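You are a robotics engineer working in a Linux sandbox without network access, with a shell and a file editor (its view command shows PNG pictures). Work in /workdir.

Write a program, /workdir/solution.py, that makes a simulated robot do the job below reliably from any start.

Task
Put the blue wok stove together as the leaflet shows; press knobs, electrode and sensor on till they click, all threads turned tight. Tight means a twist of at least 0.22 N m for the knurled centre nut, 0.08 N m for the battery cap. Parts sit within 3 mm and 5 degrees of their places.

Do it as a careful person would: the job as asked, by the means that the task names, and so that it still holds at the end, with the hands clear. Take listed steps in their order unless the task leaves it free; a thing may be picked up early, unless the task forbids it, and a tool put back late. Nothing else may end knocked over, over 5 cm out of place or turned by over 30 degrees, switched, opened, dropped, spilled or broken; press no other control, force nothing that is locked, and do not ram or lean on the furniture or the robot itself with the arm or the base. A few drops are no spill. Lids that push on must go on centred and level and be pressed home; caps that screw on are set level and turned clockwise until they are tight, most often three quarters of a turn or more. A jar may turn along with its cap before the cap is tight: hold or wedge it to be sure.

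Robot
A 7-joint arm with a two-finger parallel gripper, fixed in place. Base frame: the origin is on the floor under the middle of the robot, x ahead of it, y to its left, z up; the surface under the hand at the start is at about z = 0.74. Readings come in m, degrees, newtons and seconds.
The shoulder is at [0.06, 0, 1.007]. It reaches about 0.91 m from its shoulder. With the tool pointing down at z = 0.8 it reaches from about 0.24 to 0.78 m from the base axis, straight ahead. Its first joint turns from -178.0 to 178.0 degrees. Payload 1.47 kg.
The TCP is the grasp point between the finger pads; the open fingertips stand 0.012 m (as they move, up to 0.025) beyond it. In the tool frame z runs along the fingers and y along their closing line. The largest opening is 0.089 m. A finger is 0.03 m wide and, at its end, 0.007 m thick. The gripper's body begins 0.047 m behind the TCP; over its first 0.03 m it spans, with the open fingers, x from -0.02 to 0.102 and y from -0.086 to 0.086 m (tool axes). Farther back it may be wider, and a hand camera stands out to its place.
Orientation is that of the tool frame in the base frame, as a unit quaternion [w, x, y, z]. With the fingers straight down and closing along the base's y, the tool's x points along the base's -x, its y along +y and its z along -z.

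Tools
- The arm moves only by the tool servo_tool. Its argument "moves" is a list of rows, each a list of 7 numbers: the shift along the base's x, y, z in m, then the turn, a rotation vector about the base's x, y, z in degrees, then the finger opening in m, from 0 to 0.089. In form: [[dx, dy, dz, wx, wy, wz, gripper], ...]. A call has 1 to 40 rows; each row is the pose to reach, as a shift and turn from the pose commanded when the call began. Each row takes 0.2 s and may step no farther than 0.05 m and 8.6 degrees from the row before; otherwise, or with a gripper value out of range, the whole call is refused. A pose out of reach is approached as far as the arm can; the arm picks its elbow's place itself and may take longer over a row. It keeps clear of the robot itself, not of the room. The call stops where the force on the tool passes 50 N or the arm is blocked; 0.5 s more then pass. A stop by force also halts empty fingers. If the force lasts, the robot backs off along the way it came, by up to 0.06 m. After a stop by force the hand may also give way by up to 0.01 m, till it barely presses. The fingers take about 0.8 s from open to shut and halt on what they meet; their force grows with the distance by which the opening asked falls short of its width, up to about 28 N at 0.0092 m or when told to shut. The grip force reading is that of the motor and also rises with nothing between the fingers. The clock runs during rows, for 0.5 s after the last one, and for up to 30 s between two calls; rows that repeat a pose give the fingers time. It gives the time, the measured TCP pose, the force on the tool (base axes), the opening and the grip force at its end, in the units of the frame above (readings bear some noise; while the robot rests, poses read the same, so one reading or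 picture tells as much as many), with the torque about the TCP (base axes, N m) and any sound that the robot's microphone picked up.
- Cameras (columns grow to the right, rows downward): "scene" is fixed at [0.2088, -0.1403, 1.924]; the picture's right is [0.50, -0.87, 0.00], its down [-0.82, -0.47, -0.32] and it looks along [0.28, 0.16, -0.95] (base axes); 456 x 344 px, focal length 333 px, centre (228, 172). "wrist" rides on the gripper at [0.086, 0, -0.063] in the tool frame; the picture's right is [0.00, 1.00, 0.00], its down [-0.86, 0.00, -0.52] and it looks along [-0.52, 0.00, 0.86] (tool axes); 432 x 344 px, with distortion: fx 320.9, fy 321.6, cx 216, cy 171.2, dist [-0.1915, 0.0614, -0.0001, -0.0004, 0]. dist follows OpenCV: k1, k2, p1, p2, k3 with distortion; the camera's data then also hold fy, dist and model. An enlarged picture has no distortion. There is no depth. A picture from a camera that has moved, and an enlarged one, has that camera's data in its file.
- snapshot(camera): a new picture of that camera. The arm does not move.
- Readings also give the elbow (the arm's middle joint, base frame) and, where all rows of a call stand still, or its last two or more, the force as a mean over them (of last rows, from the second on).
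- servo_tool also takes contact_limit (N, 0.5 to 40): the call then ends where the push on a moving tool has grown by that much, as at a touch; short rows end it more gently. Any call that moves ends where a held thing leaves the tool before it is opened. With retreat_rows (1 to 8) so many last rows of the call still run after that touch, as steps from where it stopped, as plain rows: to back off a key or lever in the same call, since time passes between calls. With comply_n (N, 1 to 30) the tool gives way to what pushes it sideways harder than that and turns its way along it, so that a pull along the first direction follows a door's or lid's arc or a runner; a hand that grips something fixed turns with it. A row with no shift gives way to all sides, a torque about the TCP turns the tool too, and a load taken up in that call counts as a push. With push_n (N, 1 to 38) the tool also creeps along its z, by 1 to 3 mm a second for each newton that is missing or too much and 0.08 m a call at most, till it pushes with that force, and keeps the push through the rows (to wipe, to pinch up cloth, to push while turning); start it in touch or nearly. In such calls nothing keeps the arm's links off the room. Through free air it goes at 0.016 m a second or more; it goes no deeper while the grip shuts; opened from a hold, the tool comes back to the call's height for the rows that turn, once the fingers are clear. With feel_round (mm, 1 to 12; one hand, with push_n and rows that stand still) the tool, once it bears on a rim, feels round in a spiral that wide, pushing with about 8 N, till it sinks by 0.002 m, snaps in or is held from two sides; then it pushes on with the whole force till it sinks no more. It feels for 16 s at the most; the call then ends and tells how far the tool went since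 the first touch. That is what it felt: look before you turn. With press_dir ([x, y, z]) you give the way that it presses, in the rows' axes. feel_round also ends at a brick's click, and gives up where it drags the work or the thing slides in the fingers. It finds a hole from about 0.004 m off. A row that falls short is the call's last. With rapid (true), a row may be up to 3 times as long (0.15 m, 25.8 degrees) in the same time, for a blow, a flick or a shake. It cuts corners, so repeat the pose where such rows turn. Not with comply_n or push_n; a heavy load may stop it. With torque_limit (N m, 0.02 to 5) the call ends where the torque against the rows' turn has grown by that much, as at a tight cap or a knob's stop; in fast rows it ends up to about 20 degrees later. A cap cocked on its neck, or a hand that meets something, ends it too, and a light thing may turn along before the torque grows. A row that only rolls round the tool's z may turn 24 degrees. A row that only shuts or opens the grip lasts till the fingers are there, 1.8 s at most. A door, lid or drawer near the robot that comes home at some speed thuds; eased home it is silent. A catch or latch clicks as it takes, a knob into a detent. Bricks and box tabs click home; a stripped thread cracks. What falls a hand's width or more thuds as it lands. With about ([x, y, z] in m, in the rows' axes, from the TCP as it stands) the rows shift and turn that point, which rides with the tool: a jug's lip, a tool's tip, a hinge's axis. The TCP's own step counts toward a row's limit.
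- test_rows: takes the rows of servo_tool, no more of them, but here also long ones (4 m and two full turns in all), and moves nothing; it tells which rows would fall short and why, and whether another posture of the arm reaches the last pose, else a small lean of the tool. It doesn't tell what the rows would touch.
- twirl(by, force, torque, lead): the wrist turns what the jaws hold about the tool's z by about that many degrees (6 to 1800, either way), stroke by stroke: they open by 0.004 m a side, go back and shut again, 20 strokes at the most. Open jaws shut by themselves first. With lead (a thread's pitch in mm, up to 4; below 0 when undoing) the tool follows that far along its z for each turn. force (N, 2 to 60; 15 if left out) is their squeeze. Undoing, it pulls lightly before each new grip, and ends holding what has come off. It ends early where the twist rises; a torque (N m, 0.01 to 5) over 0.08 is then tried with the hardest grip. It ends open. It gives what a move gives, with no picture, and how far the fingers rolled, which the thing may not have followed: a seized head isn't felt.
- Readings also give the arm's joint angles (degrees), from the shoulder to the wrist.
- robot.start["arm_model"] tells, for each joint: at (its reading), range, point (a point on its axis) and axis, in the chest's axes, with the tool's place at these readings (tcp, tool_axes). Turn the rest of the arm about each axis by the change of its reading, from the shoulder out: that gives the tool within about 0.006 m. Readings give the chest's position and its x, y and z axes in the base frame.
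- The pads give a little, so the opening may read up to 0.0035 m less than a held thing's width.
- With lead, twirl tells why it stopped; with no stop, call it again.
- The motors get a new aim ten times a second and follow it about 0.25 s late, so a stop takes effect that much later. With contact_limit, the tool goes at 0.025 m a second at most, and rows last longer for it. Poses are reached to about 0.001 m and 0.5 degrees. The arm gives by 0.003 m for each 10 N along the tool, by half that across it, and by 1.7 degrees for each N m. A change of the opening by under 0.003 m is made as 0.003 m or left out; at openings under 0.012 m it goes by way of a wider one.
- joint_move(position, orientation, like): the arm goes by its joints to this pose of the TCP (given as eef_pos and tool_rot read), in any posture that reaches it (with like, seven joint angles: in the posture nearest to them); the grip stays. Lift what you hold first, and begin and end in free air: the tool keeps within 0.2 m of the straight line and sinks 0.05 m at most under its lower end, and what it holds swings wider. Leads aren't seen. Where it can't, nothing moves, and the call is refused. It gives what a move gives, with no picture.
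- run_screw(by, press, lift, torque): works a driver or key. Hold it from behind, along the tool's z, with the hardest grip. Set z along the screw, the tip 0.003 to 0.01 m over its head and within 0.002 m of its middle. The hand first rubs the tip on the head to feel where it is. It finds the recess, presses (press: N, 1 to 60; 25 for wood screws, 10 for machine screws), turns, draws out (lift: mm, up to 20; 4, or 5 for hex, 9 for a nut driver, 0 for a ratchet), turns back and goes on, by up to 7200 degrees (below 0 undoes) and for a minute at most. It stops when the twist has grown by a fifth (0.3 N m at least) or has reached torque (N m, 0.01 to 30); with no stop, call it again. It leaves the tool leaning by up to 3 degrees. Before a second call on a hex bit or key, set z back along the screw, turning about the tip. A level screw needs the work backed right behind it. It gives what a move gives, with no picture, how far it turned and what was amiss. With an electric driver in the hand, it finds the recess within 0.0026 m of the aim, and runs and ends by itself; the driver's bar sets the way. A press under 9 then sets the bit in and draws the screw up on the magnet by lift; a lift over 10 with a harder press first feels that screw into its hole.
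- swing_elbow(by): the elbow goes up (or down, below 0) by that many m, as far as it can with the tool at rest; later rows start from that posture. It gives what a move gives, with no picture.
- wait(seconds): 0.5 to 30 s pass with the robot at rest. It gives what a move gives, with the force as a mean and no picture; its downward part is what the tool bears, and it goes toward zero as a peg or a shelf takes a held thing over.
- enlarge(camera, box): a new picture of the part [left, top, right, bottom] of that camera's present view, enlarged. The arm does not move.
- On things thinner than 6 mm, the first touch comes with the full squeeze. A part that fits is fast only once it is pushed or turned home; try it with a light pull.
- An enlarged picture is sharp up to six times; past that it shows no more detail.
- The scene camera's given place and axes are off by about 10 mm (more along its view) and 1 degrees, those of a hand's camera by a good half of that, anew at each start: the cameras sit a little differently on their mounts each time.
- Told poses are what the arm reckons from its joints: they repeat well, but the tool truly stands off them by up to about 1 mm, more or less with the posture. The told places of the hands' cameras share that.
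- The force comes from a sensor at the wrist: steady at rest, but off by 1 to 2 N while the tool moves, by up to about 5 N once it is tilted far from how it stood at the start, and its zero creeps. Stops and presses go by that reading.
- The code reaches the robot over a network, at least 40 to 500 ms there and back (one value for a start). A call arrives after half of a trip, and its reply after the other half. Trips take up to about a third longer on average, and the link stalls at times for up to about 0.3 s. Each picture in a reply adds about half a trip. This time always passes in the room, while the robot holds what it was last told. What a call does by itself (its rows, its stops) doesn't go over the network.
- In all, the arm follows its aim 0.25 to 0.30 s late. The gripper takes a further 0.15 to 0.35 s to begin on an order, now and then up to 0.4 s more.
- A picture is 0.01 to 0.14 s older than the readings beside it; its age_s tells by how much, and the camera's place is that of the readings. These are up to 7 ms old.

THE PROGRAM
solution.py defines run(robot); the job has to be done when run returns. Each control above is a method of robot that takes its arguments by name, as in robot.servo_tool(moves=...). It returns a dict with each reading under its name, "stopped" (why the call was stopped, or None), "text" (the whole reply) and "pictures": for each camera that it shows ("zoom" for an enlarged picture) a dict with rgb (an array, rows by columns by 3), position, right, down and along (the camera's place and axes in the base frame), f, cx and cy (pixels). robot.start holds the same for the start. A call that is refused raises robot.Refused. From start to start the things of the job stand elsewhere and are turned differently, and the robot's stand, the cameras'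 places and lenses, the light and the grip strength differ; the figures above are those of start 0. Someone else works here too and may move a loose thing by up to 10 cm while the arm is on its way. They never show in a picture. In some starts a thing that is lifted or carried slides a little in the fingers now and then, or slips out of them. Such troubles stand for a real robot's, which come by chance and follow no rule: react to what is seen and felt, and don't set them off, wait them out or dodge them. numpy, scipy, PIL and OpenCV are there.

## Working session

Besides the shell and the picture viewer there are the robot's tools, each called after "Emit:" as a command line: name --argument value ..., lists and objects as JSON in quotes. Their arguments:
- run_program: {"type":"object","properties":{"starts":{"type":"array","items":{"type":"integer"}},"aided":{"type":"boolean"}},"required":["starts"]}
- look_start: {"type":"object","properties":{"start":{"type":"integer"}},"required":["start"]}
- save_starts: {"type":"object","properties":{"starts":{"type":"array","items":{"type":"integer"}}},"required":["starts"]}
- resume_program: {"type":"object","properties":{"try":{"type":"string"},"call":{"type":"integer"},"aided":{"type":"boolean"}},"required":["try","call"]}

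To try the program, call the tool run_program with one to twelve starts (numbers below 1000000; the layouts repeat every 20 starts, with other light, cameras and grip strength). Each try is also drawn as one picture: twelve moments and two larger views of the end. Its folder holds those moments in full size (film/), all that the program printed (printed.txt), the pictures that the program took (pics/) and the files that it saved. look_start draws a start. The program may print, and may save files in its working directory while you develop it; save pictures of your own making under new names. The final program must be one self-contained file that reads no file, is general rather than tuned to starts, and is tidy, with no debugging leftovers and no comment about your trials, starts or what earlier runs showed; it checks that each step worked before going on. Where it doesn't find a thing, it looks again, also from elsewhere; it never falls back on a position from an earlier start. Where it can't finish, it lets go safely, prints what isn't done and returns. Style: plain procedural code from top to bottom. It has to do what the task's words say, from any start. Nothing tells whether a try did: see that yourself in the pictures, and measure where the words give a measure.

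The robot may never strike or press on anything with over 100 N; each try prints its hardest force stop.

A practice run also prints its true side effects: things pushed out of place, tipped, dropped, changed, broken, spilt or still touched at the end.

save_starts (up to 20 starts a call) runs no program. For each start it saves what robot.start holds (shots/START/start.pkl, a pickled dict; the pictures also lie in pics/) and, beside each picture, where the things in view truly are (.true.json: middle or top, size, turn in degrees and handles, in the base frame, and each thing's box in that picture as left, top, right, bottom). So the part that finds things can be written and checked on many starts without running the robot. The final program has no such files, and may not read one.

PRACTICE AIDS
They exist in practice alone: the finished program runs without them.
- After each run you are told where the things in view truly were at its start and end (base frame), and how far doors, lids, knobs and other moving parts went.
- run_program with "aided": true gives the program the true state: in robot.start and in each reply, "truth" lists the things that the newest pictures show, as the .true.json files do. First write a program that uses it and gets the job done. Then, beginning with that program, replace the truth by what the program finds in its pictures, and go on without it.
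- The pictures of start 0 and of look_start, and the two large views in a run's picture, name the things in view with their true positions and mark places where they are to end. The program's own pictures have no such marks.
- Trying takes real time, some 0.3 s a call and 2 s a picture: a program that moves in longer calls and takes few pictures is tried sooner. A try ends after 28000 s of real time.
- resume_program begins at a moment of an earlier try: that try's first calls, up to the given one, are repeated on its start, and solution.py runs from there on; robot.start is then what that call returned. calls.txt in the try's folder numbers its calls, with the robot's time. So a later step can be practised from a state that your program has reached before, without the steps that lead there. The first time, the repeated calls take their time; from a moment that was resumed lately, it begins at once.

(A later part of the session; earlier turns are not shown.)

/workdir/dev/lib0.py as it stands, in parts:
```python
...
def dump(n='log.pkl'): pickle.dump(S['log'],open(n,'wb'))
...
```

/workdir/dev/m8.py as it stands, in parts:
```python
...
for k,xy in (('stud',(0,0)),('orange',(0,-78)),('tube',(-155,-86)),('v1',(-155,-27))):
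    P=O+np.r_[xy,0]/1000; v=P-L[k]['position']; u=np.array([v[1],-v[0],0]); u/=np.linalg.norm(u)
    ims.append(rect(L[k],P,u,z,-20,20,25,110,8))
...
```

View /workdir/tmp/a.png

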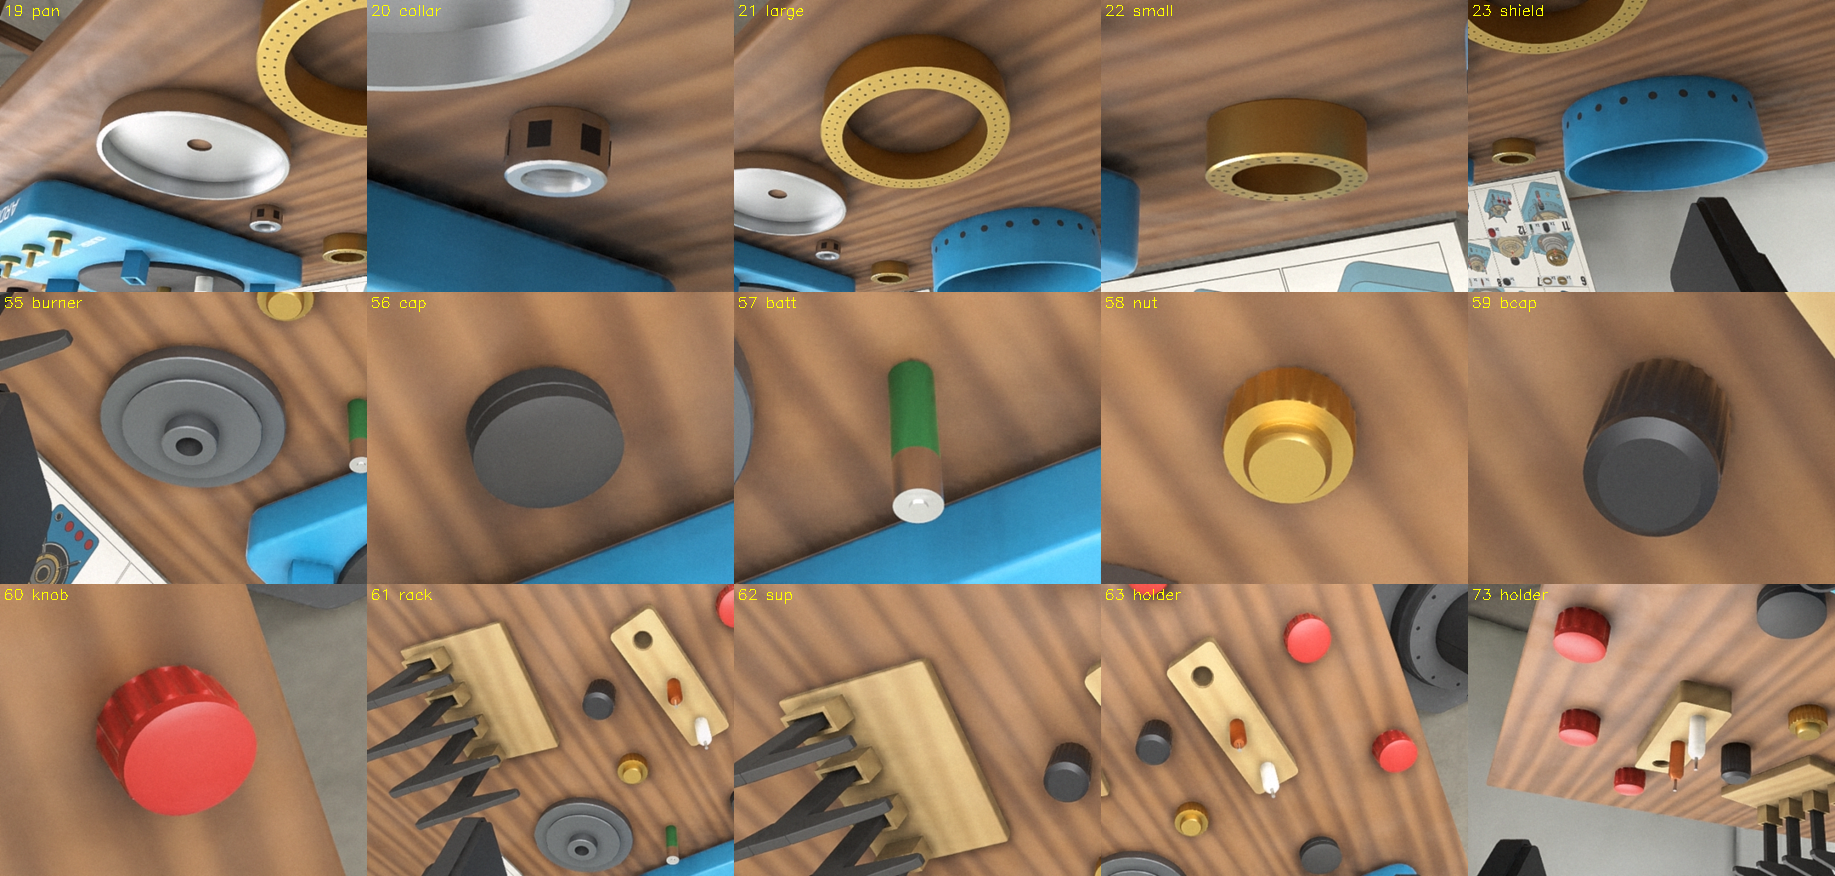

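View /workdir/tmp/b.png

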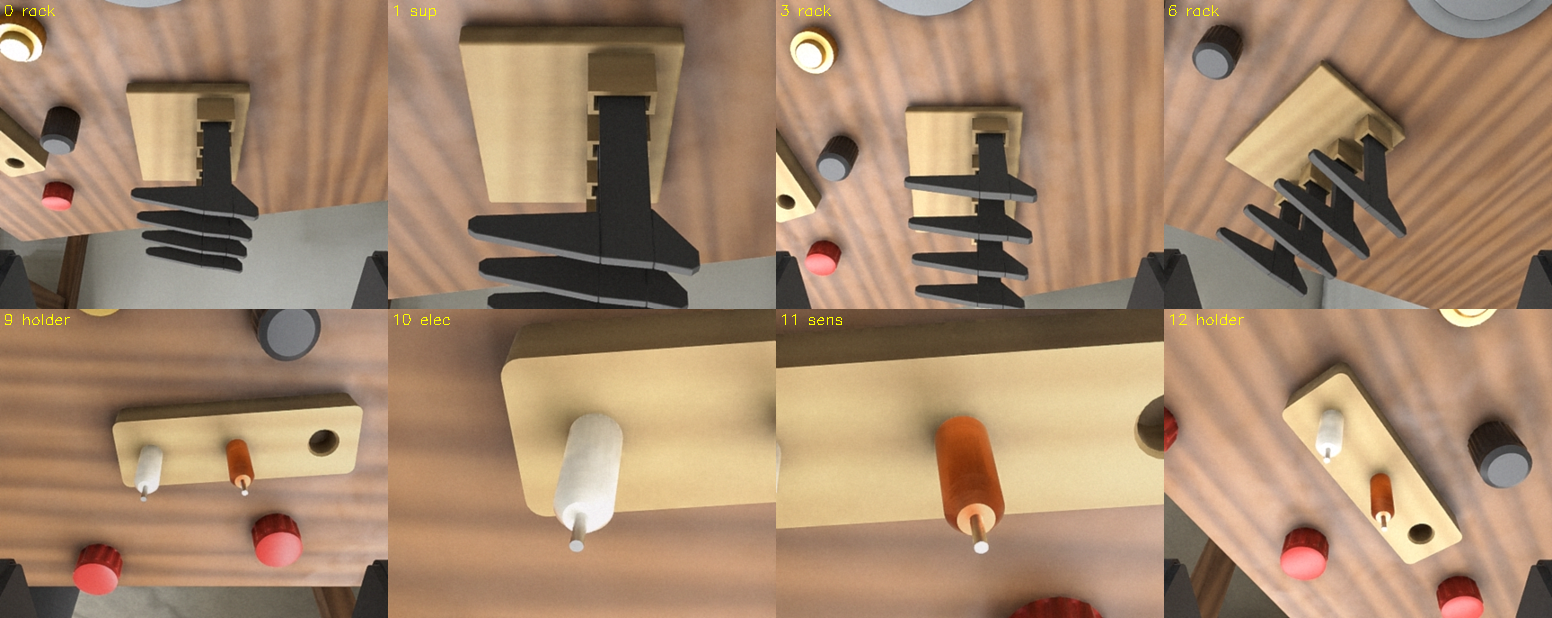

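```bash
mkdir -p /workdir/src && cd /workdir && cat > src/p0_head.py <<'EOF'
"""Puts the blue wok stove together as its leaflet shows.

Everything is measured with the wrist camera, by fitting models of the parts to its pictures.
Lengths are in mm and angles in degrees; a pose is a 4 x 4 matrix in the robot's base frame.
"""
from types import SimpleNamespace

import cv2
import numpy as np
from scipy.spatial.transform import Rotation

TABLE = 740.0


# ---------------------------------------------------------------------------------------------
# Poses
# ---------------------------------------------------------------------------------------------

def turn(vector):
    """The rotation matrix of a rotation vector."""
    return Rotation.from_rotvec(vector, degrees=True).as_matrix()


def turn_between(a, b):
    """The rotation vector that takes the axes of pose a to those of pose b."""
    return Rotation.from_matrix(b[:3, :3] @ a[:3, :3].T).as_rotvec(degrees=True)


def pose(place=(0, 0, 0), yaw=0.0, axes=np.eye(3)):
    """A pose at a place, with the given axes turned by yaw about the vertical."""
    matrix = np.eye(4)
    matrix[:3, :3] = turn([0, 0, yaw]) @ axes
    matrix[:3, 3] = place
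    return matrix


def step(change):
    """The pose that shifts by change[:3] and turns by the rotation vector change[3:]."""
    return pose(change[:3], axes=turn(change[3:]))


def raised(frame, height):
    return pose((0, 0, height)) @ frame


def inverse(frame):
    return np.linalg.inv(frame)


def apply(frame, points):
    return np.asarray(points, float) @ frame[:3, :3].T + frame[:3, 3]


def length(vectors):
    return np.linalg.norm(vectors, axis=-1)


def wrap(angle):
    return (angle + 180) % 360 - 180


def heading(vector):
    return float(np.degrees(np.arctan2(vector[1], vector[0])))


def towards(angle):
    return np.array([np.cos(np.radians(angle)), np.sin(np.radians(angle)), 0.0])


def tilt(frame):
    """The angle between a pose's z axis and the vertical."""
    return float(np.degrees(np.arccos(np.clip(frame[2, 2], -1, 1))))


def grid(*ranges):
    """Every combination of the given values, one to a row."""
    return np.stack(np.meshgrid(*ranges, indexing="ij"), -1).reshape(-1, len(ranges)).astype(float)


def spread(half, spacing):
    """Evenly spaced values from -half to half, with zero among them."""
    count = int(round(half / spacing))
    return np.arange(-count, count + 1) * spacing

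EOF
cat > src/p1_shapes.py <<'EOF'

# ---------------------------------------------------------------------------------------------
# Shapes: every thing is made of turned and extruded solids
# ---------------------------------------------------------------------------------------------

WOOD, BLUE, BRASS, BRIGHT, GREY, BLACK, RED, ORANGE, GREEN, PINE = range(10)
MIRROR = -1
CELLS_PER_MM = 4
FLAT = np.array([[1.0, 0, 0], [0, 0, -1], [0, 1, 0]])


def section_map(outline):
    """A bitmap of what lies well inside an outline, and the place of its first cell."""
    corner = outline.min(0) - 1
    cells = (outline - corner) * CELLS_PER_MM
    bitmap = np.zeros(np.ceil(cells.max(0)[::-1]).astype(int) + 5, np.uint8)
    cv2.fillPoly(bitmap, [np.round(cells).astype(np.int32)], 1)
    return cv2.erode(bitmap, np.ones((5, 5), np.uint8)) > 0, corner


def sides_of(outline):
    """Start, end and outward normal of each side of an anticlockwise outline, and whether the
    side begins at a sharp corner."""
    ends = np.roll(outline, -1, 0)
    along = (ends - outline) / length(ends - outline)[:, None]
    sharp = (along * np.roll(along, 1, 0)).sum(1) < np.cos(np.radians(28))
    return zip(outline, ends, along[:, ::-1] * [1, -1], sharp)


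def points_between(a, b, spacing):
    count = max(1, round(float(length(b - a)) / spacing))
    return a + (b - a) * ((np.arange(count) + 0.5) / count)[:, None]


def circle(radius, height, count):
    """Points on a level circle round the z axis, and the outward direction at each."""
    out = np.array([towards(angle) for angle in (np.arange(count) + 0.5) * 360 / count])
    return out * radius + [0, 0, height], out


def turned(section, x=0.0, y=0.0):
    """A solid of revolution. Its section lists radius, height and the paint of the next side."""
    outline = np.array([corner[:2] for corner in section], float)
    edges, skin, walls = [], [], []
    for (a, b, normal, sharp), (_, _, paint) in zip(sides_of(outline), section):
        if max(a[0], b[0]) == 0:
            continue
        if sharp and a[0] > 1:
            points, out = circle(a[0], a[1], max(12, round(8 * a[0] ** 0.5)))
            edges += [[*p, -o[1], o[0], 0] for p, o in zip(points, out)]
        if normal[0] > 0.5:
            walls += [[*p, *normal] for p in points_between(a, b, 2.5)]
        for radius, height in points_between(a, b, 6):
            points, out = circle(radius, height, max(8, round(radius * 0.8)))
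            skin += [[*p, *(o[:2] * normal[0]), normal[1], paint] for p, o in zip(points, out)]
    return solid(pose((x, y, 0)), outline, None, edges, skin, walls)


def extruded(outline, thickness, paint, frame=np.eye(4), crisp=True):
    """A plate whose outline lies in the x-z plane of a frame; soft edges are not modelled."""
    outline = np.array(outline, float)
    half = thickness / 2
    edges, skin = [], []
    for a, b, normal, sharp in sides_of(outline):
        across = points_between(np.array([-half]), np.array([half]), 5)[:, 0]
        edges += [[u, y, v, -normal[1], 0, normal[0]]
                  for u, v in points_between(a, b, 3) for y in (-half, half)]
        edges += [[a[0], y, a[1], 0, 1, 0] for y in across if sharp]
        skin += [[u, y, v, normal[0], 0, normal[1], paint]
                 for u, v in points_between(a, b, 6) for y in across]
    spacing = 5 if np.ptp(outline, axis=0).max() < 120 else 10
    for u, v in grid(*[np.arange(low + spacing / 2, high, spacing)
                       for low, high in zip(outline.min(0), outline.max(0))]):
        if cv2.pointPolygonTest(outline.astype(np.float32), (u, v), True) > 1.5:
            skin += [[u, side * half, v, 0, side, 0, paint] for side in (-1, 1)]
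    return solid(frame, outline, half, edges if crisp else [], skin, [])


def solid(frame, outline, half, edges, skin, walls):
    bitmap, corner = section_map(outline)
    edges, skin = np.reshape(edges, (-1, 6)), np.reshape(skin, (-1, 7))
    for rows in (edges, skin):
        rows[:, :3], rows[:, 3:6] = apply(frame, rows[:, :3]), rows[:, 3:6] @ frame[:3, :3].T
    middle = (skin[:, :3].min(0) + skin[:, :3].max(0)) / 2
    return SimpleNamespace(frame=frame, bitmap=bitmap, corner=corner, half=half, edges=edges,
                           skin=skin, walls=np.reshape(walls, (-1, 4)), middle=middle,
                           radius=length(skin[:, :3] - middle).max() + 4)


def slab(x, y, z, paint, frame=np.eye(4), crisp=True, rounding=0.0):
    """A level block that spans the given ranges, with its upright corners rounded."""
    outline = [(cx + rounding * towards(angle)[0], cy + rounding * towards(angle)[1])
               for quarter, (cx, cy) in enumerate([
                   (x[1] - rounding, -y[0] - rounding), (x[0] + rounding, -y[0] - rounding),
                   (x[0] + rounding, -y[1] + rounding), (x[1] - rounding, -y[1] + rounding)])
               for angle in 90 * quarter + np.linspace(0, 90, 5 if rounding else 1)]
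    return extruded(outline, z[1] - z[0], paint, frame @ pose((0, 0, np.mean(z)), axes=FLAT), crisp)


def shape(*solids):
    """A thing made of solids, without the edges and skin that lie inside one of them."""
    edges = np.vstack([s.edges for s in solids])
    skin = np.vstack([s.skin for s in solids])
    covered = np.zeros(len(skin), bool)
    for s in solids:
        covered |= inside(s, skin[:, :3] + skin[:, 3:6])
    skin = skin[~covered]
    hull = np.vstack([skin[:, :3], edges[:, :3]])
    return SimpleNamespace(solids=solids, edges=edges, skin=skin, hull=hull,
                           middle=(hull.min(0) + hull.max(0)) / 2, height=hull[:, 2].max(),
                           radius=length(hull[:, :2]).max())


def inside(body, points):
    """Which of the points, given in the frame of its thing, lie inside a solid."""
    x, y, z = np.moveaxis(apply(inverse(body.frame), points), -1, 0)
    u = np.hypot(x, y) if body.half is None else x
    rows, columns = body.bitmap.shape
    hit = body.bitmap[
        np.clip(np.round((z - body.corner[1]) * CELLS_PER_MM), 0, rows - 1).astype(int),
        np.clip(np.round((u - body.corner[0]) * CELLS_PER_MM), 0, columns - 1).astype(int)]
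    return hit if body.half is None else hit & (np.abs(y) < body.half - 0.4)


def probe_shape(paint):
    return shape(turned([(0, 0, MIRROR), (3, 0, MIRROR), (3, 11, paint), (6.5, 11, paint),
                         (6.5, 42, paint), (4, 46, MIRROR), (1.5, 46, MIRROR), (1.5, 56, MIRROR),
                         (0, 56, MIRROR)]))


def ring_shape(inner, outer, height, chamfer):
    return shape(turned([(inner, 0, BRASS), (outer, 0, MIRROR), (outer, height - chamfer, BRASS),
                         (outer - chamfer, height, BRASS), (inner, height, MIRROR)]))


SOCKETS = {"electrode": (0, 78), "sensor": (0, -78)}
VALVES = [(-155, 85), (-155, 29), (-155, -27)]
TUBE = (-155, -86)
SLOTS = [pose(114 * towards(angle), angle) for angle in (45, -45, 135, -135)]


def stove_shape():
    """The stove's origin is on the table under its stud; x points to its back."""
    solids = [
        slab((-187, 120), (-120, 120), (0, 40), BLUE, crisp=False, rounding=22),
        turned([(0, 39, BLACK), (92.7, 39, BLACK), (92.7, 45.5, BLACK), (0, 45.5, BLACK)]),
        turned([(0, 44, MIRROR), (7.5, 44, MIRROR), (7.5, 90, MIRROR), (6.5, 93, MIRROR),
                (6, 101, MIRROR), (5, 103.4, BRASS), (0, 103.4, BRASS)]),
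        turned([(8.75, 39, BLACK), (10.85, 39, BLACK), (10.85, 72, BLACK), (8.75, 72, BLACK)],
               *TUBE)]
    for (x, y), paint in zip(SOCKETS.values(), (BRIGHT, ORANGE)):
        solids.append(turned([(4.1, 44, paint), (9, 44, paint), (9, 63.5, paint),
                              (4.1, 63.5, MIRROR)], x, y))
    for x, y in VALVES:
        solids.append(turned([(0, 39, MIRROR), (9, 39, MIRROR), (9, 46, BRASS), (3, 46, MIRROR),
                              (3, 58, MIRROR), (2, 60, BRASS), (0, 60, BRASS)], x, y))
    for slot in SLOTS:
        block = slab((-14.7, 14.7), (-7.7, 7.7), (39, 66), BLUE, slot)
        mouth = slab((-12.1, 12.1), (-5.05, 5.05), (65, 66), BLUE, slot).edges
        block.edges = np.vstack([block.edges, mouth[mouth[:, 2] > 65.9]])
        block.skin[block.skin[:, 5] > 0.5, 6] = MIRROR
        solids.append(block)
    return shape(*solids)


RACK_PLACES = [pose((0, y, 12)) for y in (-54, -18, 18, 54)]

SHAPES = {
    "stove": stove_shape(),
    "pan": shape(turned([(8.75, 0, BRIGHT), (62, 0, MIRROR), (65.75, 17.7, BRIGHT),
                         (62.5, 18, MIRROR), (59.5, 6, MIRROR), (57, 3.6, BRIGHT),
                         (53, 3.2, BRIGHT), (8.75, 3.2, MIRROR)])),
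    "collar": shape(turned([(9.5, 0, BRIGHT), (15, 0, MIRROR), (15, 17.2, BRIGHT),
                            (14.25, 18, BRIGHT), (10.25, 18, MIRROR), (9.5, 17.2, MIRROR)])),
    "burner": shape(turned([(8.5, 0, GREY), (60.75, 0, GREY), (60.75, 11, GREY), (45.5, 11, GREY),
                            (45.5, 15, GREY), (17.75, 15, GREY), (17.75, 27.7, GREY),
                            (8.5, 28, MIRROR)])),
    "nut": shape(turned([(0, 0, BRASS), (16.8, 0, MIRROR), (16.8, 13, BRASS), (16.25, 14, BRASS),
                         (11, 14, MIRROR), (11, 19.5, BRASS), (9.5, 21, BRASS), (0, 21, BRASS)])),
    "small ring": ring_shape(19, 28, 20, 0.8),
    "large ring": ring_shape(47, 61, 26, 0.8),
    "burner cap": shape(turned([(0, 0, BLACK), (21, 0, BLACK), (21, 13, BLACK), (12, 15, BLACK),
                                (0, 16, BLACK)])),
    "electrode": probe_shape(BRIGHT),
    "sensor": probe_shape(ORANGE),
    "shield": shape(turned([(93.5, 0, BLUE), (97.6, 0, BLUE), (97.6, 59.7, BLUE),
                            (93.5, 60, BLUE)])),
    "support": shape(extruded([(-10, 0), (10, 0), (10, 77.5), (27, 95.5), (27, 101), (24, 102.7),
                               (10, 100), (-10, 98), (-57.5, 88.5), (-60.5, 86), (-60.5, 82.7),
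                               (-57.5, 80.7), (-10, 78.5)], 6, BLACK)),
    "battery": shape(turned([(0, 0, BRIGHT), (7.2, 0, GREEN), (7.2, 34, MIRROR), (7.2, 49, BRIGHT),
                             (0, 50, BRIGHT)])),
    "battery cap": shape(turned([(0, 0, BLACK), (14.8, 0, BLACK), (14.8, 31, BLACK),
                                 (11, 34, BLACK), (0, 34, BLACK)])),
    "knob": shape(turned([(0, 0, RED), (16.7, 0, RED), (16.7, 18.5, RED), (16, 19.7, RED),
                          (8, 21.5, RED), (0, 22, RED)])),
    "holder": shape(slab((-70, 70), (-21, 21), (0, 19), PINE, rounding=5)),
    "rack": shape(slab((-71, 27), (-70, 70), (0, 12), PINE),
                  *[slab((-14.7, 14.7), (-7.7, 7.7), (-1, 22), PINE, place, crisp=False)
                    for place in RACK_PLACES]),
}

EOF
cat > /tmp/t.py <<'EOF'
import time
t=time.time()
exec(open('/workdir/src/p0_head.py').read()+open('/workdir/src/p1_shapes.py').read())
print(time.time()-t)
for k,s in SHAPES.items(): print(k,len(s.edges),len(s.skin),s.middle.round(1),s.height,round(s.radius,1))
import json,glob
for f in ['shots/0/pics/'+x for x in __import__('os').listdir('shots/0/pics')]: print(f)
EOF
python3 /tmp/t.py; python3 - <<'EOF'
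import pickle,json,glob
for s in (0,1,2,3,7):
    L=pickle.load(open(glob.glob('/workdir/runs/01?_start%d/log.pkl'%s)[0],'rb'))
    T={}
    for l in L:
        for t in l['truth'] or []: T[(t['name'],tuple(t['centre']))]=t
    print(s,len(T),[(t['name'],t['centre'],t['size'],t['yaw']) for t in T.values() if t['name'] not in ('pan support','valve knob','drip pan','air collar','burner body','large flame ring','small flame ring','burner cap','wind shield','igniter battery','knurled centre nut','battery cap','wok stove body')])
EOF
```

```text
0.4537215232849121
stove 1084 4015 [-33.5   0.   51.7] 103.4 213.5
pan 361 829 [-0.  0.  9.] 18.0 65.8
collar 168 100 [-0. -0.  9.] 18.0 15.0
burner 346 725 [-0.  0. 14.] 28.0 60.8
nut 177 110 [-0.   0.  10.5] 21.0 16.8
small ring 196 189 [ 0.  0. 10.] 20.0 28.0
large ring 296 568 [-0.  0. 13.] 26.0 61.0
burner cap 74 117 [-0.   0.   7.9] 15.75 21.0
electrode 108 112 [ 0.  0. 28.] 56.0 6.5
sensor 108 112 [ 0.  0. 28.] 56.0 6.5
shield 312 1682 [-0.  0. 30.] 60.0 97.6
support 245 277 [-16.8   0.   51.4] 102.7 60.6
battery 42 80 [-0.   0.  24.8] 49.5 7.2
battery cap 89 103 [-0. -0. 17.] 34.0 14.8
knob 98 97 [-0.   0.  10.9] 21.75 16.7
holder 248 392 [0.  0.  9.5] 19.0 71.8
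rack 328 810 [-22.   0.  17.] 34.0 99.7
shots/0/pics/000_wrist.true.json
shots/0/pics/000_scene.png
shots/0/pics/000_wrist.json
shots/0/pics/000_scene.json
shots/0/pics/000_scene.true.json
shots/0/pics/000_wrist.png
0 18 [('spark electrode', [0.45, -0.269, 0.776], [0.013, 0.013, 0.056], -86.0), ('flame sensor', [0.454, -0.319, 0.776], [0.013, 0.013, 0.056], -86.0)]
1 17 [('spark electrode', [0.419, -0.323, 0.776], [0.013, 0.013, 0.056], -77.0), ('flame sensor', [0.431, -0.372, 0.776], [0.013, 0.013, 0.056], -77.0)]
2 19 [('spark electrode', [0.214, -0.385, 0.776], [0.013, 0.013, 0.056], -134.0), ('flame sensor', [0.18, -0.421, 0.776], [0.013, 0.013, 0.056], -134.0)]
3 18 [('spark electrode', [0.488, -0.28, 0.776], [0.013, 0.013, 0.056], -99.0), ('flame sensor', [0.48, -0.33, 0.776], [0.013, 0.013, 0.056], -99.0)]
7 19 [('spark electrode', [0.421, -0.219, 0.776], [0.013, 0.013, 0.056], -94.0), ('flame sensor', [0.417, -0.269, 0.776], [0.013, 0.013, 0.056], -94.0)]
```

```bash
cd /workdir && cat > src/p2_vision.py <<'EOF'

# ---------------------------------------------------------------------------------------------
# The hand, as a few boxes in the tool frame
# ---------------------------------------------------------------------------------------------

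CAMERA_MOUNT = pose((86.17, 0, -63.18),
                    axes=np.array([[0, -0.85582, -0.51728], [1, 0, 0], [0, -0.51728, 0.85582]]))


def fingertips(opening):
    """How far the fingertips stand beyond the TCP."""
    return float(np.sqrt(55 ** 2 - (opening / 2 - 8.95) ** 2) - 30.04)


def finger_boxes(opening):
    """The low and high corners of the boxes that hold the two fingers."""
    tip, gap = fingertips(opening), opening / 2
    one = np.array([[[-16, gap, tip - 41], [16, gap + 7, tip]],
                    [[-9, gap, tip - 41], [9, gap + 14, tip - 6]],
                    [[-15, gap, tip - 71], [15, gap + 16, tip - 41]],
                    [[-8, gap, tip - 85], [8, gap + 45, tip - 50]]])
    other = one.copy()
    other[:, :, 1] = -one[:, ::-1, 1]
    return np.vstack([one, other])


BODY_BOXES = np.array([[[-24, -56, -100], [24, 56, -47]],
                       [[-40, -56, -260], [40, 56, -100]],
                       [[-56, -19, -126], [0, 19, -82]],
                       [[0, -22, -130], [106, 22, -60]]], float)


# ---------------------------------------------------------------------------------------------
# Pictures: what is seen of a thing, how well that agrees with a picture, and the best pose
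# ---------------------------------------------------------------------------------------------

def new_shot(picture, hand, opening, calibration):
    """A picture made ready for measuring."""
    u, _, v = np.linalg.svd(np.array([picture["right"], picture["down"], picture["along"]]).T)
    told = pose(np.array(picture["position"]) * 1000, axes=u @ v)
    rgb = picture["rgb"].astype(np.float32)
    soft = cv2.GaussianBlur(rgb, (0, 0), 0.9)
    dx, dy = (cv2.Sobel(soft, cv2.CV_32F, *order) / 8 for order in ((1, 0), (0, 1)))
    xx, yy, xy = (cv2.GaussianBlur((a * b).sum(2), (0, 0), 1.0)
                  for a, b in ((dx, dx), (dy, dy), (dx, dy)))
    noise = float(np.sqrt(np.percentile(xx + yy, 30)))
    grain = np.dstack([xx - yy, 2 * xy]) / (xx + yy + (2.5 + 2 * noise) ** 2)[..., None]
    return SimpleNamespace(told=told, camera=told @ calibration, f=picture["f"], soft=soft,
                           centre=np.array([picture["cx"], picture["cy"]]) - 0.5, grain=grain,
                           size=np.array(rgb.shape[1::-1]), noise=noise, paints=paint_odds(soft),
                           hand=hand, opening=opening)


def project(shot, points):
    seen = apply(inverse(shot.camera), points)
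    return seen[..., :2] / np.maximum(seen[..., 2:], 1) * shot.f + shot.centre


def in_picture(shot, pixels, margin=3):
    return ((pixels > margin) & (pixels < shot.size - 1 - margin)).all(-1)


def sample(image, pixels):
    """The values of an image at an array (rows, columns, 2) of places."""
    places = np.clip(pixels, -10, 2000).astype(np.float32)
    return np.concatenate([cv2.remap(image, places[i:i + 30000], None, cv2.INTER_LINEAR,
                                     borderMode=cv2.BORDER_REPLICATE)
                           for i in range(0, len(places), 30000)])


def behind_fingers(shot, points):
    to_tool = inverse(shot.hand)
    eye, ends = apply(to_tool, shot.camera[:3, 3]), apply(to_tool, points)
    boxes = finger_boxes(shot.opening) + [[-1.5, -1, -1.5], [1.5, 1, 1.5]]
    rays = np.where(np.abs(ends - eye) < 1e-6, 1e-6, ends - eye)
    cuts = (boxes - eye) / rays[:, None, None]
    enter, leave = cuts.min(2).max(-1), cuts.max(2).min(-1)
    return ((enter < leave) & (enter < 1) & (leave > 0)).any(1)


def visible(shot, points, things):
    """Which of the points the picture shows, with the fingers and the things in the way."""
    shown = in_picture(shot, project(shot, points)) & ~behind_fingers(shot, points)
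    for form, frame in things:
        to_thing = inverse(frame)
        starts = apply(to_thing, points)
        rays = apply(to_thing, shot.camera[:3, 3]) - starts
        ranges = length(rays)
        rays /= ranges[:, None]
        for body in form.solids:
            nearest = ((body.middle - starts) * rays).sum(1)
            miss = length(starts + rays * np.clip(nearest, 0, ranges)[:, None] - body.middle)
            near = np.flatnonzero(shown & (miss < body.radius))
            if len(near):
                along = np.maximum(nearest[near] - body.radius, 1.2)[:, None] + np.arange(
                    0, 2 * body.radius, 1.5 if body.radius < 110 else 4)
                hit = inside(body, starts[near, None] + rays[near, None] * along[..., None])
                shown[near] = ~(hit & (along < ranges[near, None])).any(1)
    return shown


def outlines(form, eye):
    """Points and tangents where the turned walls of a thing curve away from an eye."""
    found = [np.zeros((0, 6))]
    for body in form.solids:
        radius, height, out, up = body.walls.T
        offset = eye - body.frame[:3, 3]
        cosine = (radius - up / out * (offset[2] - height)) / max(length(offset[:2]), 1e-6)
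        for side in (-1, 1):
            angle = np.arctan2(offset[1], offset[0]) + side * np.arccos(np.clip(cosine, -1, 1))
            c, s = np.cos(angle), np.sin(angle)
            points = np.c_[radius * c, radius * s, height] + body.frame[:3, 3]
            found.append(np.c_[points, -up * c, -up * s, out][np.abs(cosine) < 0.9])
    return np.vstack(found)


def seen_edges(shot, form, frame, others):
    """The edge points of a thing that a picture shows, and their normals in the picture."""
    edges = np.vstack([form.edges, outlines(form, apply(inverse(frame), shot.camera[:3, 3]))])
    points = apply(frame, edges[:, :3])
    tangents = project(shot, points + 0.1 * edges[:, 3:] @ frame[:3, :3].T) - project(shot, points)
    shown = visible(shot, points, [(form, frame), *others]) & (length(tangents) > 1e-3)
    tangents = tangents[shown] / length(tangents[shown])[:, None]
    return points[shown], tangents[:, ::-1] * [1, -1]


def seen_skin(shot, form, frame, others, most=150):
    """Some painted points of a thing that a picture shows, and their paints."""
    points, normals = apply(frame, form.skin[:, :3]), form.skin[:, 3:6] @ frame[:3, :3].T
    rays = shot.camera[:3, 3] - points
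    facing = np.flatnonzero((form.skin[:, 6] != MIRROR) & in_picture(shot, project(shot, points))
                            & ((rays * normals).sum(1) > 0.25 * length(rays)))
    facing = facing[some(len(facing), most)]
    facing = facing[visible(shot, points[facing], [(form, frame), *others])]
    return points[facing], form.skin[facing, 6].astype(int)


def some(count, most):
    """At most so many indices, spread evenly but not regularly over a range."""
    return np.sort(np.argsort(np.arange(count) * 0.6180339887 % 1)[:most])


def edge_peaks(shot, pixels, normals, reach):
    """Offsets and strengths of the picture's edges along the normals through some pixels."""
    offsets = np.arange(-reach - 1, reach + 1.01, 0.5)
    lines = pixels[:, None] + normals[:, None] * offsets[:, None]
    aside = (normals[:, ::-1] * [1.2, -1.2])[:, None]
    profile = sum(sample(shot.soft, lines + k * aside) for k in (-1, 0, 1)) / 3
    slope = length(profile[:, 2:] - profile[:, :-2])
    before, here, after = slope[:, :-2], slope[:, 1:-1], slope[:, 2:]
    bend = np.minimum(before - 2 * here + after, -1e-6)
    strength = here ** 2 / (here ** 2 + (3 + 3 * shot.noise) ** 2)
    return (offsets[2:-2] + np.clip(0.25 * (before - after) / bend, -0.5, 0.5),
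            np.where((here >= before) & (here > after), strength ** 2, 0))


def pixel_rates(shot, points, normals, frame):
    """How fast points cross their edges in a picture as they move by each step of a frame."""
    seen = apply(inverse(shot.camera), points)
    push = np.c_[normals, -(normals * seen[:, :2]).sum(1) / seen[:, 2]] * shot.f / seen[:, 2:]
    push = push @ shot.camera[:3, :3].T @ frame[:3, :3]
    return np.c_[push, np.radians(np.cross(apply(inverse(frame), points), push))]


def fit(form, frame, shots, freedom, others=(), pivot=None, reaches=(5, 3, 2), camera_freedom=0):
    """Move a thing until its edges lie on those of the pictures.

    `freedom` tells how far it may be expected to shift along and turn about the axes of `pivot`.
    With `camera_freedom` the camera is moved on its mount as well.
    """
    pivot = frame if pivot is None else pivot
    scale = np.r_[freedom, np.zeros(6) + camera_freedom]
    total = np.zeros(12)
    for reach in reaches:
        rates, offsets, strengths = [], [], []
        for shot in shots:
            points, normals = seen_edges(shot, form, frame, others)
            if len(points):
                where, strength = edge_peaks(shot, project(shot, points), normals, reach)
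                rates.append(np.c_[pixel_rates(shot, points, normals, pivot),
                                   -pixel_rates(shot, points, normals, shot.camera)] * scale)
                offsets.append(where)
                strengths.append(strength)
        if not rates:
            break
        rates, offsets, strengths = np.vstack(rates), np.vstack(offsets), np.vstack(strengths)
        change = np.zeros(12)
        for blur in np.repeat(np.geomspace(reach * 0.6, max(0.7, reach * 0.3), 4), 3):
            weights = strengths * np.exp(-0.5 * ((offsets - (rates @ change)[:, None]) / blur) ** 2)
            targets = (weights * offsets).sum(1) / (weights.sum(1) + 1e-9)
            trust = weights.sum(1) / (weights.sum(1) + 0.25) / 4
            change = np.linalg.solve((rates.T * trust) @ rates + np.eye(12),
                                     rates.T @ (trust * targets) - total)
        total += change
        moved = pivot @ step((change * scale)[:6])
        frame, pivot = moved @ inverse(pivot) @ frame, moved
        for shot in shots if np.any(camera_freedom) else ():
            shot.camera = shot.camera @ step((change * scale)[6:])
    return frame

EOF
cat > dev/off.py <<'EOF'
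"""offline harness"""
import pickle,glob,sys,time,os
def load_src(*parts):
    src=''.join(open('/workdir/src/'+p).read() for p in parts)
    exec(compile(src,'src','exec'),globals())
load_src(*[os.path.basename(p) for p in sorted(glob.glob('/workdir/src/p[0-3]*.py'))])
np.set_printoptions(precision=2,suppress=True,linewidth=170)
if 'paint_odds' not in globals():
    def paint_odds(soft): return None
NAMES={'wok stove body':'stove','drip pan':'pan','air collar':'collar','burner body':'burner','large flame ring':'large ring','small flame ring':'small ring','burner cap':'burner cap','wind shield':'shield','igniter battery':'battery','pan support':'support','knurled centre nut':'nut','spark electrode':'electrode','flame sensor':'sensor','battery cap':'battery cap','valve knob':'knob'}
def true_pose(t):
    k=NAMES[t['name']]; c=np.array(t['centre'])*1000; z=t['foot_top_z'][0]*1000
    if k=='stove': return pose((*(c+26*towards(t['yaw']+90))[:2],z),t['yaw']+90)
    if k=='support': return pose((*(c+16.6*towards(t['yaw']))[:2],z),t['yaw'])
    return pose((*c[:2],z),0)
def survey_log(s):
    L=pickle.load(open(glob.glob('/workdir/runs/01[01]_start%d/log.pkl'%s)[0],'rb'))
    T={}
    for l in L:
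        for t in l['truth'] or []: T[(t['name'],tuple(t['centre']))]=t
    return L,[(NAMES[t['name']],true_pose(t)) for t in T.values() if t['name'] in NAMES]
def log_shot(l,cal=np.eye(4)):
    s=new_shot(l['pic'],pose(l['p']*1000,axes=l['R']),l['width']*1000,cal); s.rgb=l['pic']['rgb']; return s
def draw(shot,things,sc=1,others=(),im=None,col=(255,0,255)):
    if im is None: im=cv2.resize(shot.rgb[:,:,::-1],None,fx=sc,fy=sc,interpolation=cv2.INTER_CUBIC)
    for form,fr in things:
        P,_=seen_edges(shot,form,fr,others)
        for u,v in (project(shot,P)+.5)*sc-.5: cv2.circle(im,(int(round(u*16)),int(round(v*16))),10,col,-1,cv2.LINE_AA,4)
    return im
def mont(ims,cols,out):
    h=max(i.shape[0] for i in ims);w=max(i.shape[1] for i in ims)
    ims=[np.pad(i,((0,h-i.shape[0]),(0,w-i.shape[1]),(0,0))) for i in ims]
    while len(ims)%cols: ims.append(ims[0]*0)
    cv2.imwrite(out,np.vstack([np.hstack(ims[i:i+cols]) for i in range(0,len(ims),cols)]))
def vec(T): return np.r_[T[:3,3],Rotation.from_matrix(T[:3,:3]).as_rotvec(degrees=True)]
EOF
cat > /tmp/t.py <<'EOF'
exec(open('/workdir/dev/off.py').read())
CAL={}
for s in range(20):
    L,T=survey_log(s); t=time.time()
    st=[p for k,p in T if k=='stove'][0]
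    W=[log_shot(l) for l in L if l['name']=='stove']
    f=fit(SHAPES['stove'],st,W,(5,5,0,0,0,2),reaches=(12,8,5,3),camera_freedom=(5,5,5,1,1,1))
    cal=inverse(W[0].told)@W[0].camera
    Z=[log_shot(l,cal) for l in L if l['name']=='cal']
    f2=fit(SHAPES['stove'],f,Z,(5,5,0,0,0,2),reaches=(5,3,2),camera_freedom=(5,5,5,1,1,1))
    cal2=inverse(Z[0].told)@Z[0].camera
    CAL[s]=(cal2,f2)
    print(s,vec(cal),vec(cal2),vec(inverse(st)@f2)[[0,1,5]],round(Z[0].noise,2),round(time.time()-t,1))
    if s==3: mont([draw(z,[(SHAPES['stove'],f2)],1.1) for z in Z[:8]],4,'tmp/a.png')
pickle.dump(CAL,open('tmp/cal.pkl','wb'))
EOF
python3 /tmp/t.py
```

```text
0 [ 0.08 -2.47 -2.3  -0.07 -0.14 -0.13] [-0.16 -1.95 -2.07  0.02 -0.08 -0.24] [-0.6  -0.59  0.11] 1.17 1.0
1 [ 1.16  1.9  -0.35  0.08 -0.25 -0.32] [ 0.44  2.84 -0.12  0.25 -0.11 -0.54] [-0.29  2.22  0.26] 0.78 1.0
2 [ 1.73 -5.51  3.37 -0.25  0.15 -0.37] [ 1.45 -3.93  3.36  0.02  0.18 -0.45] [0.13 0.01 0.12] 0.89 0.9
3 [ 0.97 -0.24 -3.01 -0.06  0.12  0.16] [ 1.33  0.53 -2.84  0.07  0.06  0.3 ] [0.04 0.43 0.5 ] 0.99 1.0
4 [ 2.29 -1.23 10.63  0.22  0.06  0.22] [ 3.39 -0.32 10.76  0.4  -0.16  0.66] [-0.64  1.29 -0.23] 1.12 0.9
5 [ 1.72  1.1   2.81 -0.28  0.26  0.02] [ 0.94  1.2   2.93 -0.28  0.42 -0.18] [ 1.72 -0.22  0.62] 1.17 1.0
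6 [ 0.33 -6.23 20.8   0.41  0.26 -0.01] [ 0.39 -5.79 21.02  0.49  0.25  0.06] [ 0.16 -0.93 -0.81] 1.37 1.0
7 [ 4.07 -4.31 -8.48  0.31  0.2  -0.2 ] [ 1.81 -3.8  -8.29  0.4   0.62 -0.92] [-0.9  0.2  2. ] 0.93 1.0
8 [ 0.28  3.68  0.83 -0.41 -0.12  0.21] [ 3.21  4.77  1.1  -0.21 -0.69  1.17] [-0.47 -0.69 -0.81] 0.87 1.0
9 [ 1.96 -2.32 -3.5  -0.64 -0.31 -0.42] [ 3.26 -1.52 -3.1  -0.49 -0.54  0.06] [ 0.46  0.52 -0.85] 0.83 1.0
10 [ 2.45  2.08 -1.46 -0.6   0.17 -0.1 ] [ 3.33  2.68 -1.18 -0.49  0.01  0.21] [ 0.91 -1.26 -0.51] 1.16 1.0
11 [ 2.92  1.32 -3.48  0.37 -0.2  -0.56] [ 2.97  2.63 -3.39  0.62 -0.21 -0.55] [-1.36 -0.38 -0.04] 0.86 1.0
12 [-2.31 -0.08 -3.31 -0.12 -0.06  0.53] [-1.06  0.51 -3.07 -0.03 -0.29  0.93] [ 0.77  0.96 -0.15] 0.66 1.0
13 [-2.5  -0.13  4.64 -0.05 -0.2   0.07] [-2.87  0.43  4.83  0.04 -0.12  0.02] [-0.39 -2.77 -0.21] 1.62 1.0
14 [ 0.65  6.86 -1.41 -0.13  0.18  0.04] [ 1.27  7.45 -1.2  -0.03  0.07  0.16] [ 0.49 -0.65 -0.5 ] 1.39 1.0
15 [ 1.4  -4.22 -2.27 -0.38 -0.1  -0.04] [ 3.45 -3.98 -2.04 -0.35 -0.49  0.63] [-0.39 -1.05 -0.63] 0.95 0.9
16 [ 6.48  2.15 -5.12 -0.52  0.47 -0.45] [ 6.29  3.53 -4.99 -0.27  0.51 -0.47] [-0.64 -0.83  0.33] 1.51 1.0
17 [ 2.42 -4.56 -0.41 -0.34 -0.04 -0.39] [ 1.61 -3.89 -0.28 -0.25  0.1  -0.6 ] [0.77 2.   0.79] 0.86 0.9
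18 [-0.49 -1.77  3.56  0.3   0.42  0.23] [-1.3  -1.3   3.67  0.37  0.57  0.06] [1.2  0.05 0.19] 1.58 0.9
19 [ 1.28 -3.17 -5.52 -0.7   0.24 -0.11] [ 1.38 -2.77 -5.19 -0.65  0.24 -0.08] [1.12 0.5  0.  ] 0.88 0.9
```

```bash
cd /workdir && cat > /tmp/t.py <<'EOF'
exec(open('/workdir/dev/off.py').read())
CAL={}
for s in range(20):
    L,T=survey_log(s); t=time.time()
    st=[p for k,p in T if k=='stove'][0]
    W=[log_shot(l) for l in L if l['name'] in('stove','wide')]
    f=fit(SHAPES['stove'],st,W,(5,5,0,0,0,2),reaches=(12,8,5,3),camera_freedom=(5,5,9,1,1,1))
    cal=inverse(W[0].told)@W[0].camera
    Z=[log_shot(l,cal) for l in L if l['name'] in('cal','tile')]
    f2=fit(SHAPES['stove'],f,Z,(5,5,0,0,0,2),reaches=(5,3,2),camera_freedom=(5,5,9,1,1,1))
    cal2=inverse(Z[0].told)@Z[0].camera
    CAL[s]=(cal2,f2)
    # per-station refit
    out=[]
    for G in (Z[0:4],Z[4:8],Z[8:12],Z[16:20],Z[20:24],Z[24:28],Z[28:32]):
        g=fit(SHAPES['stove'],f2,G,(5,5,5,0,0,2),reaches=(3,2)); out.append(vec(inverse(f2)@g)[[0,1,2,5]])
    out=np.array(out)
    print(s,vec(cal2),vec(inverse(st)@f2)[[0,1,5]],'sv z',out[:3,2],'cal rms',np.sqrt((out[3:]**2).mean(0)),round(time.time()-t,1))
    if s==6: mont([draw(z,[(SHAPES['stove'],f2)],1.1) for z in Z[16:24]],4,'tmp/a.png')
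pickle.dump(CAL,open('tmp/cal.pkl','wb'))
EOF
python3 /tmp/t.py
```

```text
0 [ 0.2  -2.36 -2.04 -0.06 -0.15 -0.16] [-0.59 -0.66  0.01] sv z [ 0.4  -0.22 -0.01] cal rms [0.07 0.06 0.15 0.02] 2.4
1 [ 1.01  2.42 -0.21  0.17 -0.22 -0.45] [-0.31  2.14  0.14] sv z [ 0.51 -0.31  0.15] cal rms [0.15 0.07 0.33 0.02] 2.5
2 [ 2.36 -4.12  3.46 -0.02  0.01 -0.08] [ 0.16 -0.26 -0.29] sv z [-0.01 -0.95 -0.57] cal rms [0.17 0.16 0.29 0.03] 2.3
3 [ 2.65  0.18 -2.72 -0.01 -0.19  0.7 ] [0.08 0.11 0.03] sv z [ 0.02 -0.41 -0.17] cal rms [0.07 0.07 0.11 0.02] 2.2
4 [ 1.81 -0.29 10.89  0.41  0.15  0.18] [-0.59  1.68  0.33] sv z [-0.22 -0.7  -0.45] cal rms [0.12 0.19 0.21 0.03] 2.3
5 [ 3.2   0.72  3.07 -0.36 -0.02  0.35] [ 1.75 -0.68 -0.06] sv z [0.93 0.75 0.32] cal rms [0.17 0.29 0.23 0.03] 2.4
6 [-0.64 -6.05 21.02  0.43  0.45 -0.29] [ 0.17 -0.65 -0.41] sv z [ 0.33 -0.12 -0.32] cal rms [0.04 0.06 0.1  0.01] 2.3
7 [ 7.05 -4.25 -8.06  0.29 -0.33  0.63] [-0.82 -1.03  0.19] sv z [0.34 0.1  0.2 ] cal rms [0.11 0.18 0.13 0.01] 2.2
8 [ 1.06  4.1   1.1  -0.34 -0.27  0.5 ] [-0.45 -0.17 -0.04] sv z [ 0.13 -0.53 -0.03] cal rms [0.09 0.13 0.3  0.02] 2.3
9 [ 2.16 -1.8  -3.13 -0.54 -0.33 -0.45] [ 0.46  0.9  -0.3 ] sv z [ 0.66 -0.34  0.08] cal rms [0.11 0.12 0.16 0.01] 2.4
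10 [ 2.8   2.24 -1.08 -0.57  0.11 -0.19] [ 0.95 -0.96 -0.09] sv z [ 0.56 -0.    0.15] cal rms [0.12 0.14 0.28 0.01] 2.4
11 [ 2.97  2.32 -3.42  0.56 -0.22 -0.54] [-1.36 -0.39 -0.06] sv z [ 0.19 -0.44 -0.36] cal rms [0.08 0.07 0.29 0.02] 2.5
12 [-2.96  0.19 -2.98 -0.09  0.07  0.47] [0.79 1.36 0.42] sv z [ 0.04 -0.36 -0.13] cal rms [0.07 0.14 0.12 0.02] 2.3
13 [-2.64 -0.    4.89 -0.05 -0.16 -0.01] [-0.37 -2.76 -0.21] sv z [0.2  0.62 0.06] cal rms [0.2  0.19 0.32 0.02] 2.3
14 [-0.14  7.19 -1.13 -0.08  0.34 -0.24] [ 0.51 -0.31 -0.02] sv z [ 0.42 -0.2  -0.04] cal rms [0.07 0.09 0.08 0.03] 2.3
15 [ 2.16 -4.22 -1.98 -0.39 -0.26  0.19] [-0.36 -0.7  -0.13] sv z [0.58 0.35 0.07] cal rms [0.11 0.16 0.23 0.03] 2.3
16 [ 7.99  3.12 -4.96 -0.35  0.19 -0.18] [-0.63 -1.12 -0.06] sv z [ 0.62 -1.02 -0.12] cal rms [0.03 0.15 0.33 0.02] 2.5
17 [ 3.54 -4.32 -0.21 -0.34 -0.26  0.08] [0.8  1.45 0.02] sv z [ 0.35 -0.5   0.07] cal rms [0.03 0.06 0.11 0.02] 2.5
18 [ 0.7  -1.65  3.74  0.3   0.19  0.59] [ 1.23 -0.4  -0.45] sv z [ 0.23 -0.13 -0.19] cal rms [0.1  0.12 0.15 0.01] 2.5
19 [ 1.3  -2.48 -5.22 -0.6   0.26 -0.04] [ 1.13  0.46 -0.04] sv z [ 0.16 -0.2   0.25] cal rms [0.11 0.21 0.35 0.01] 2.6
```

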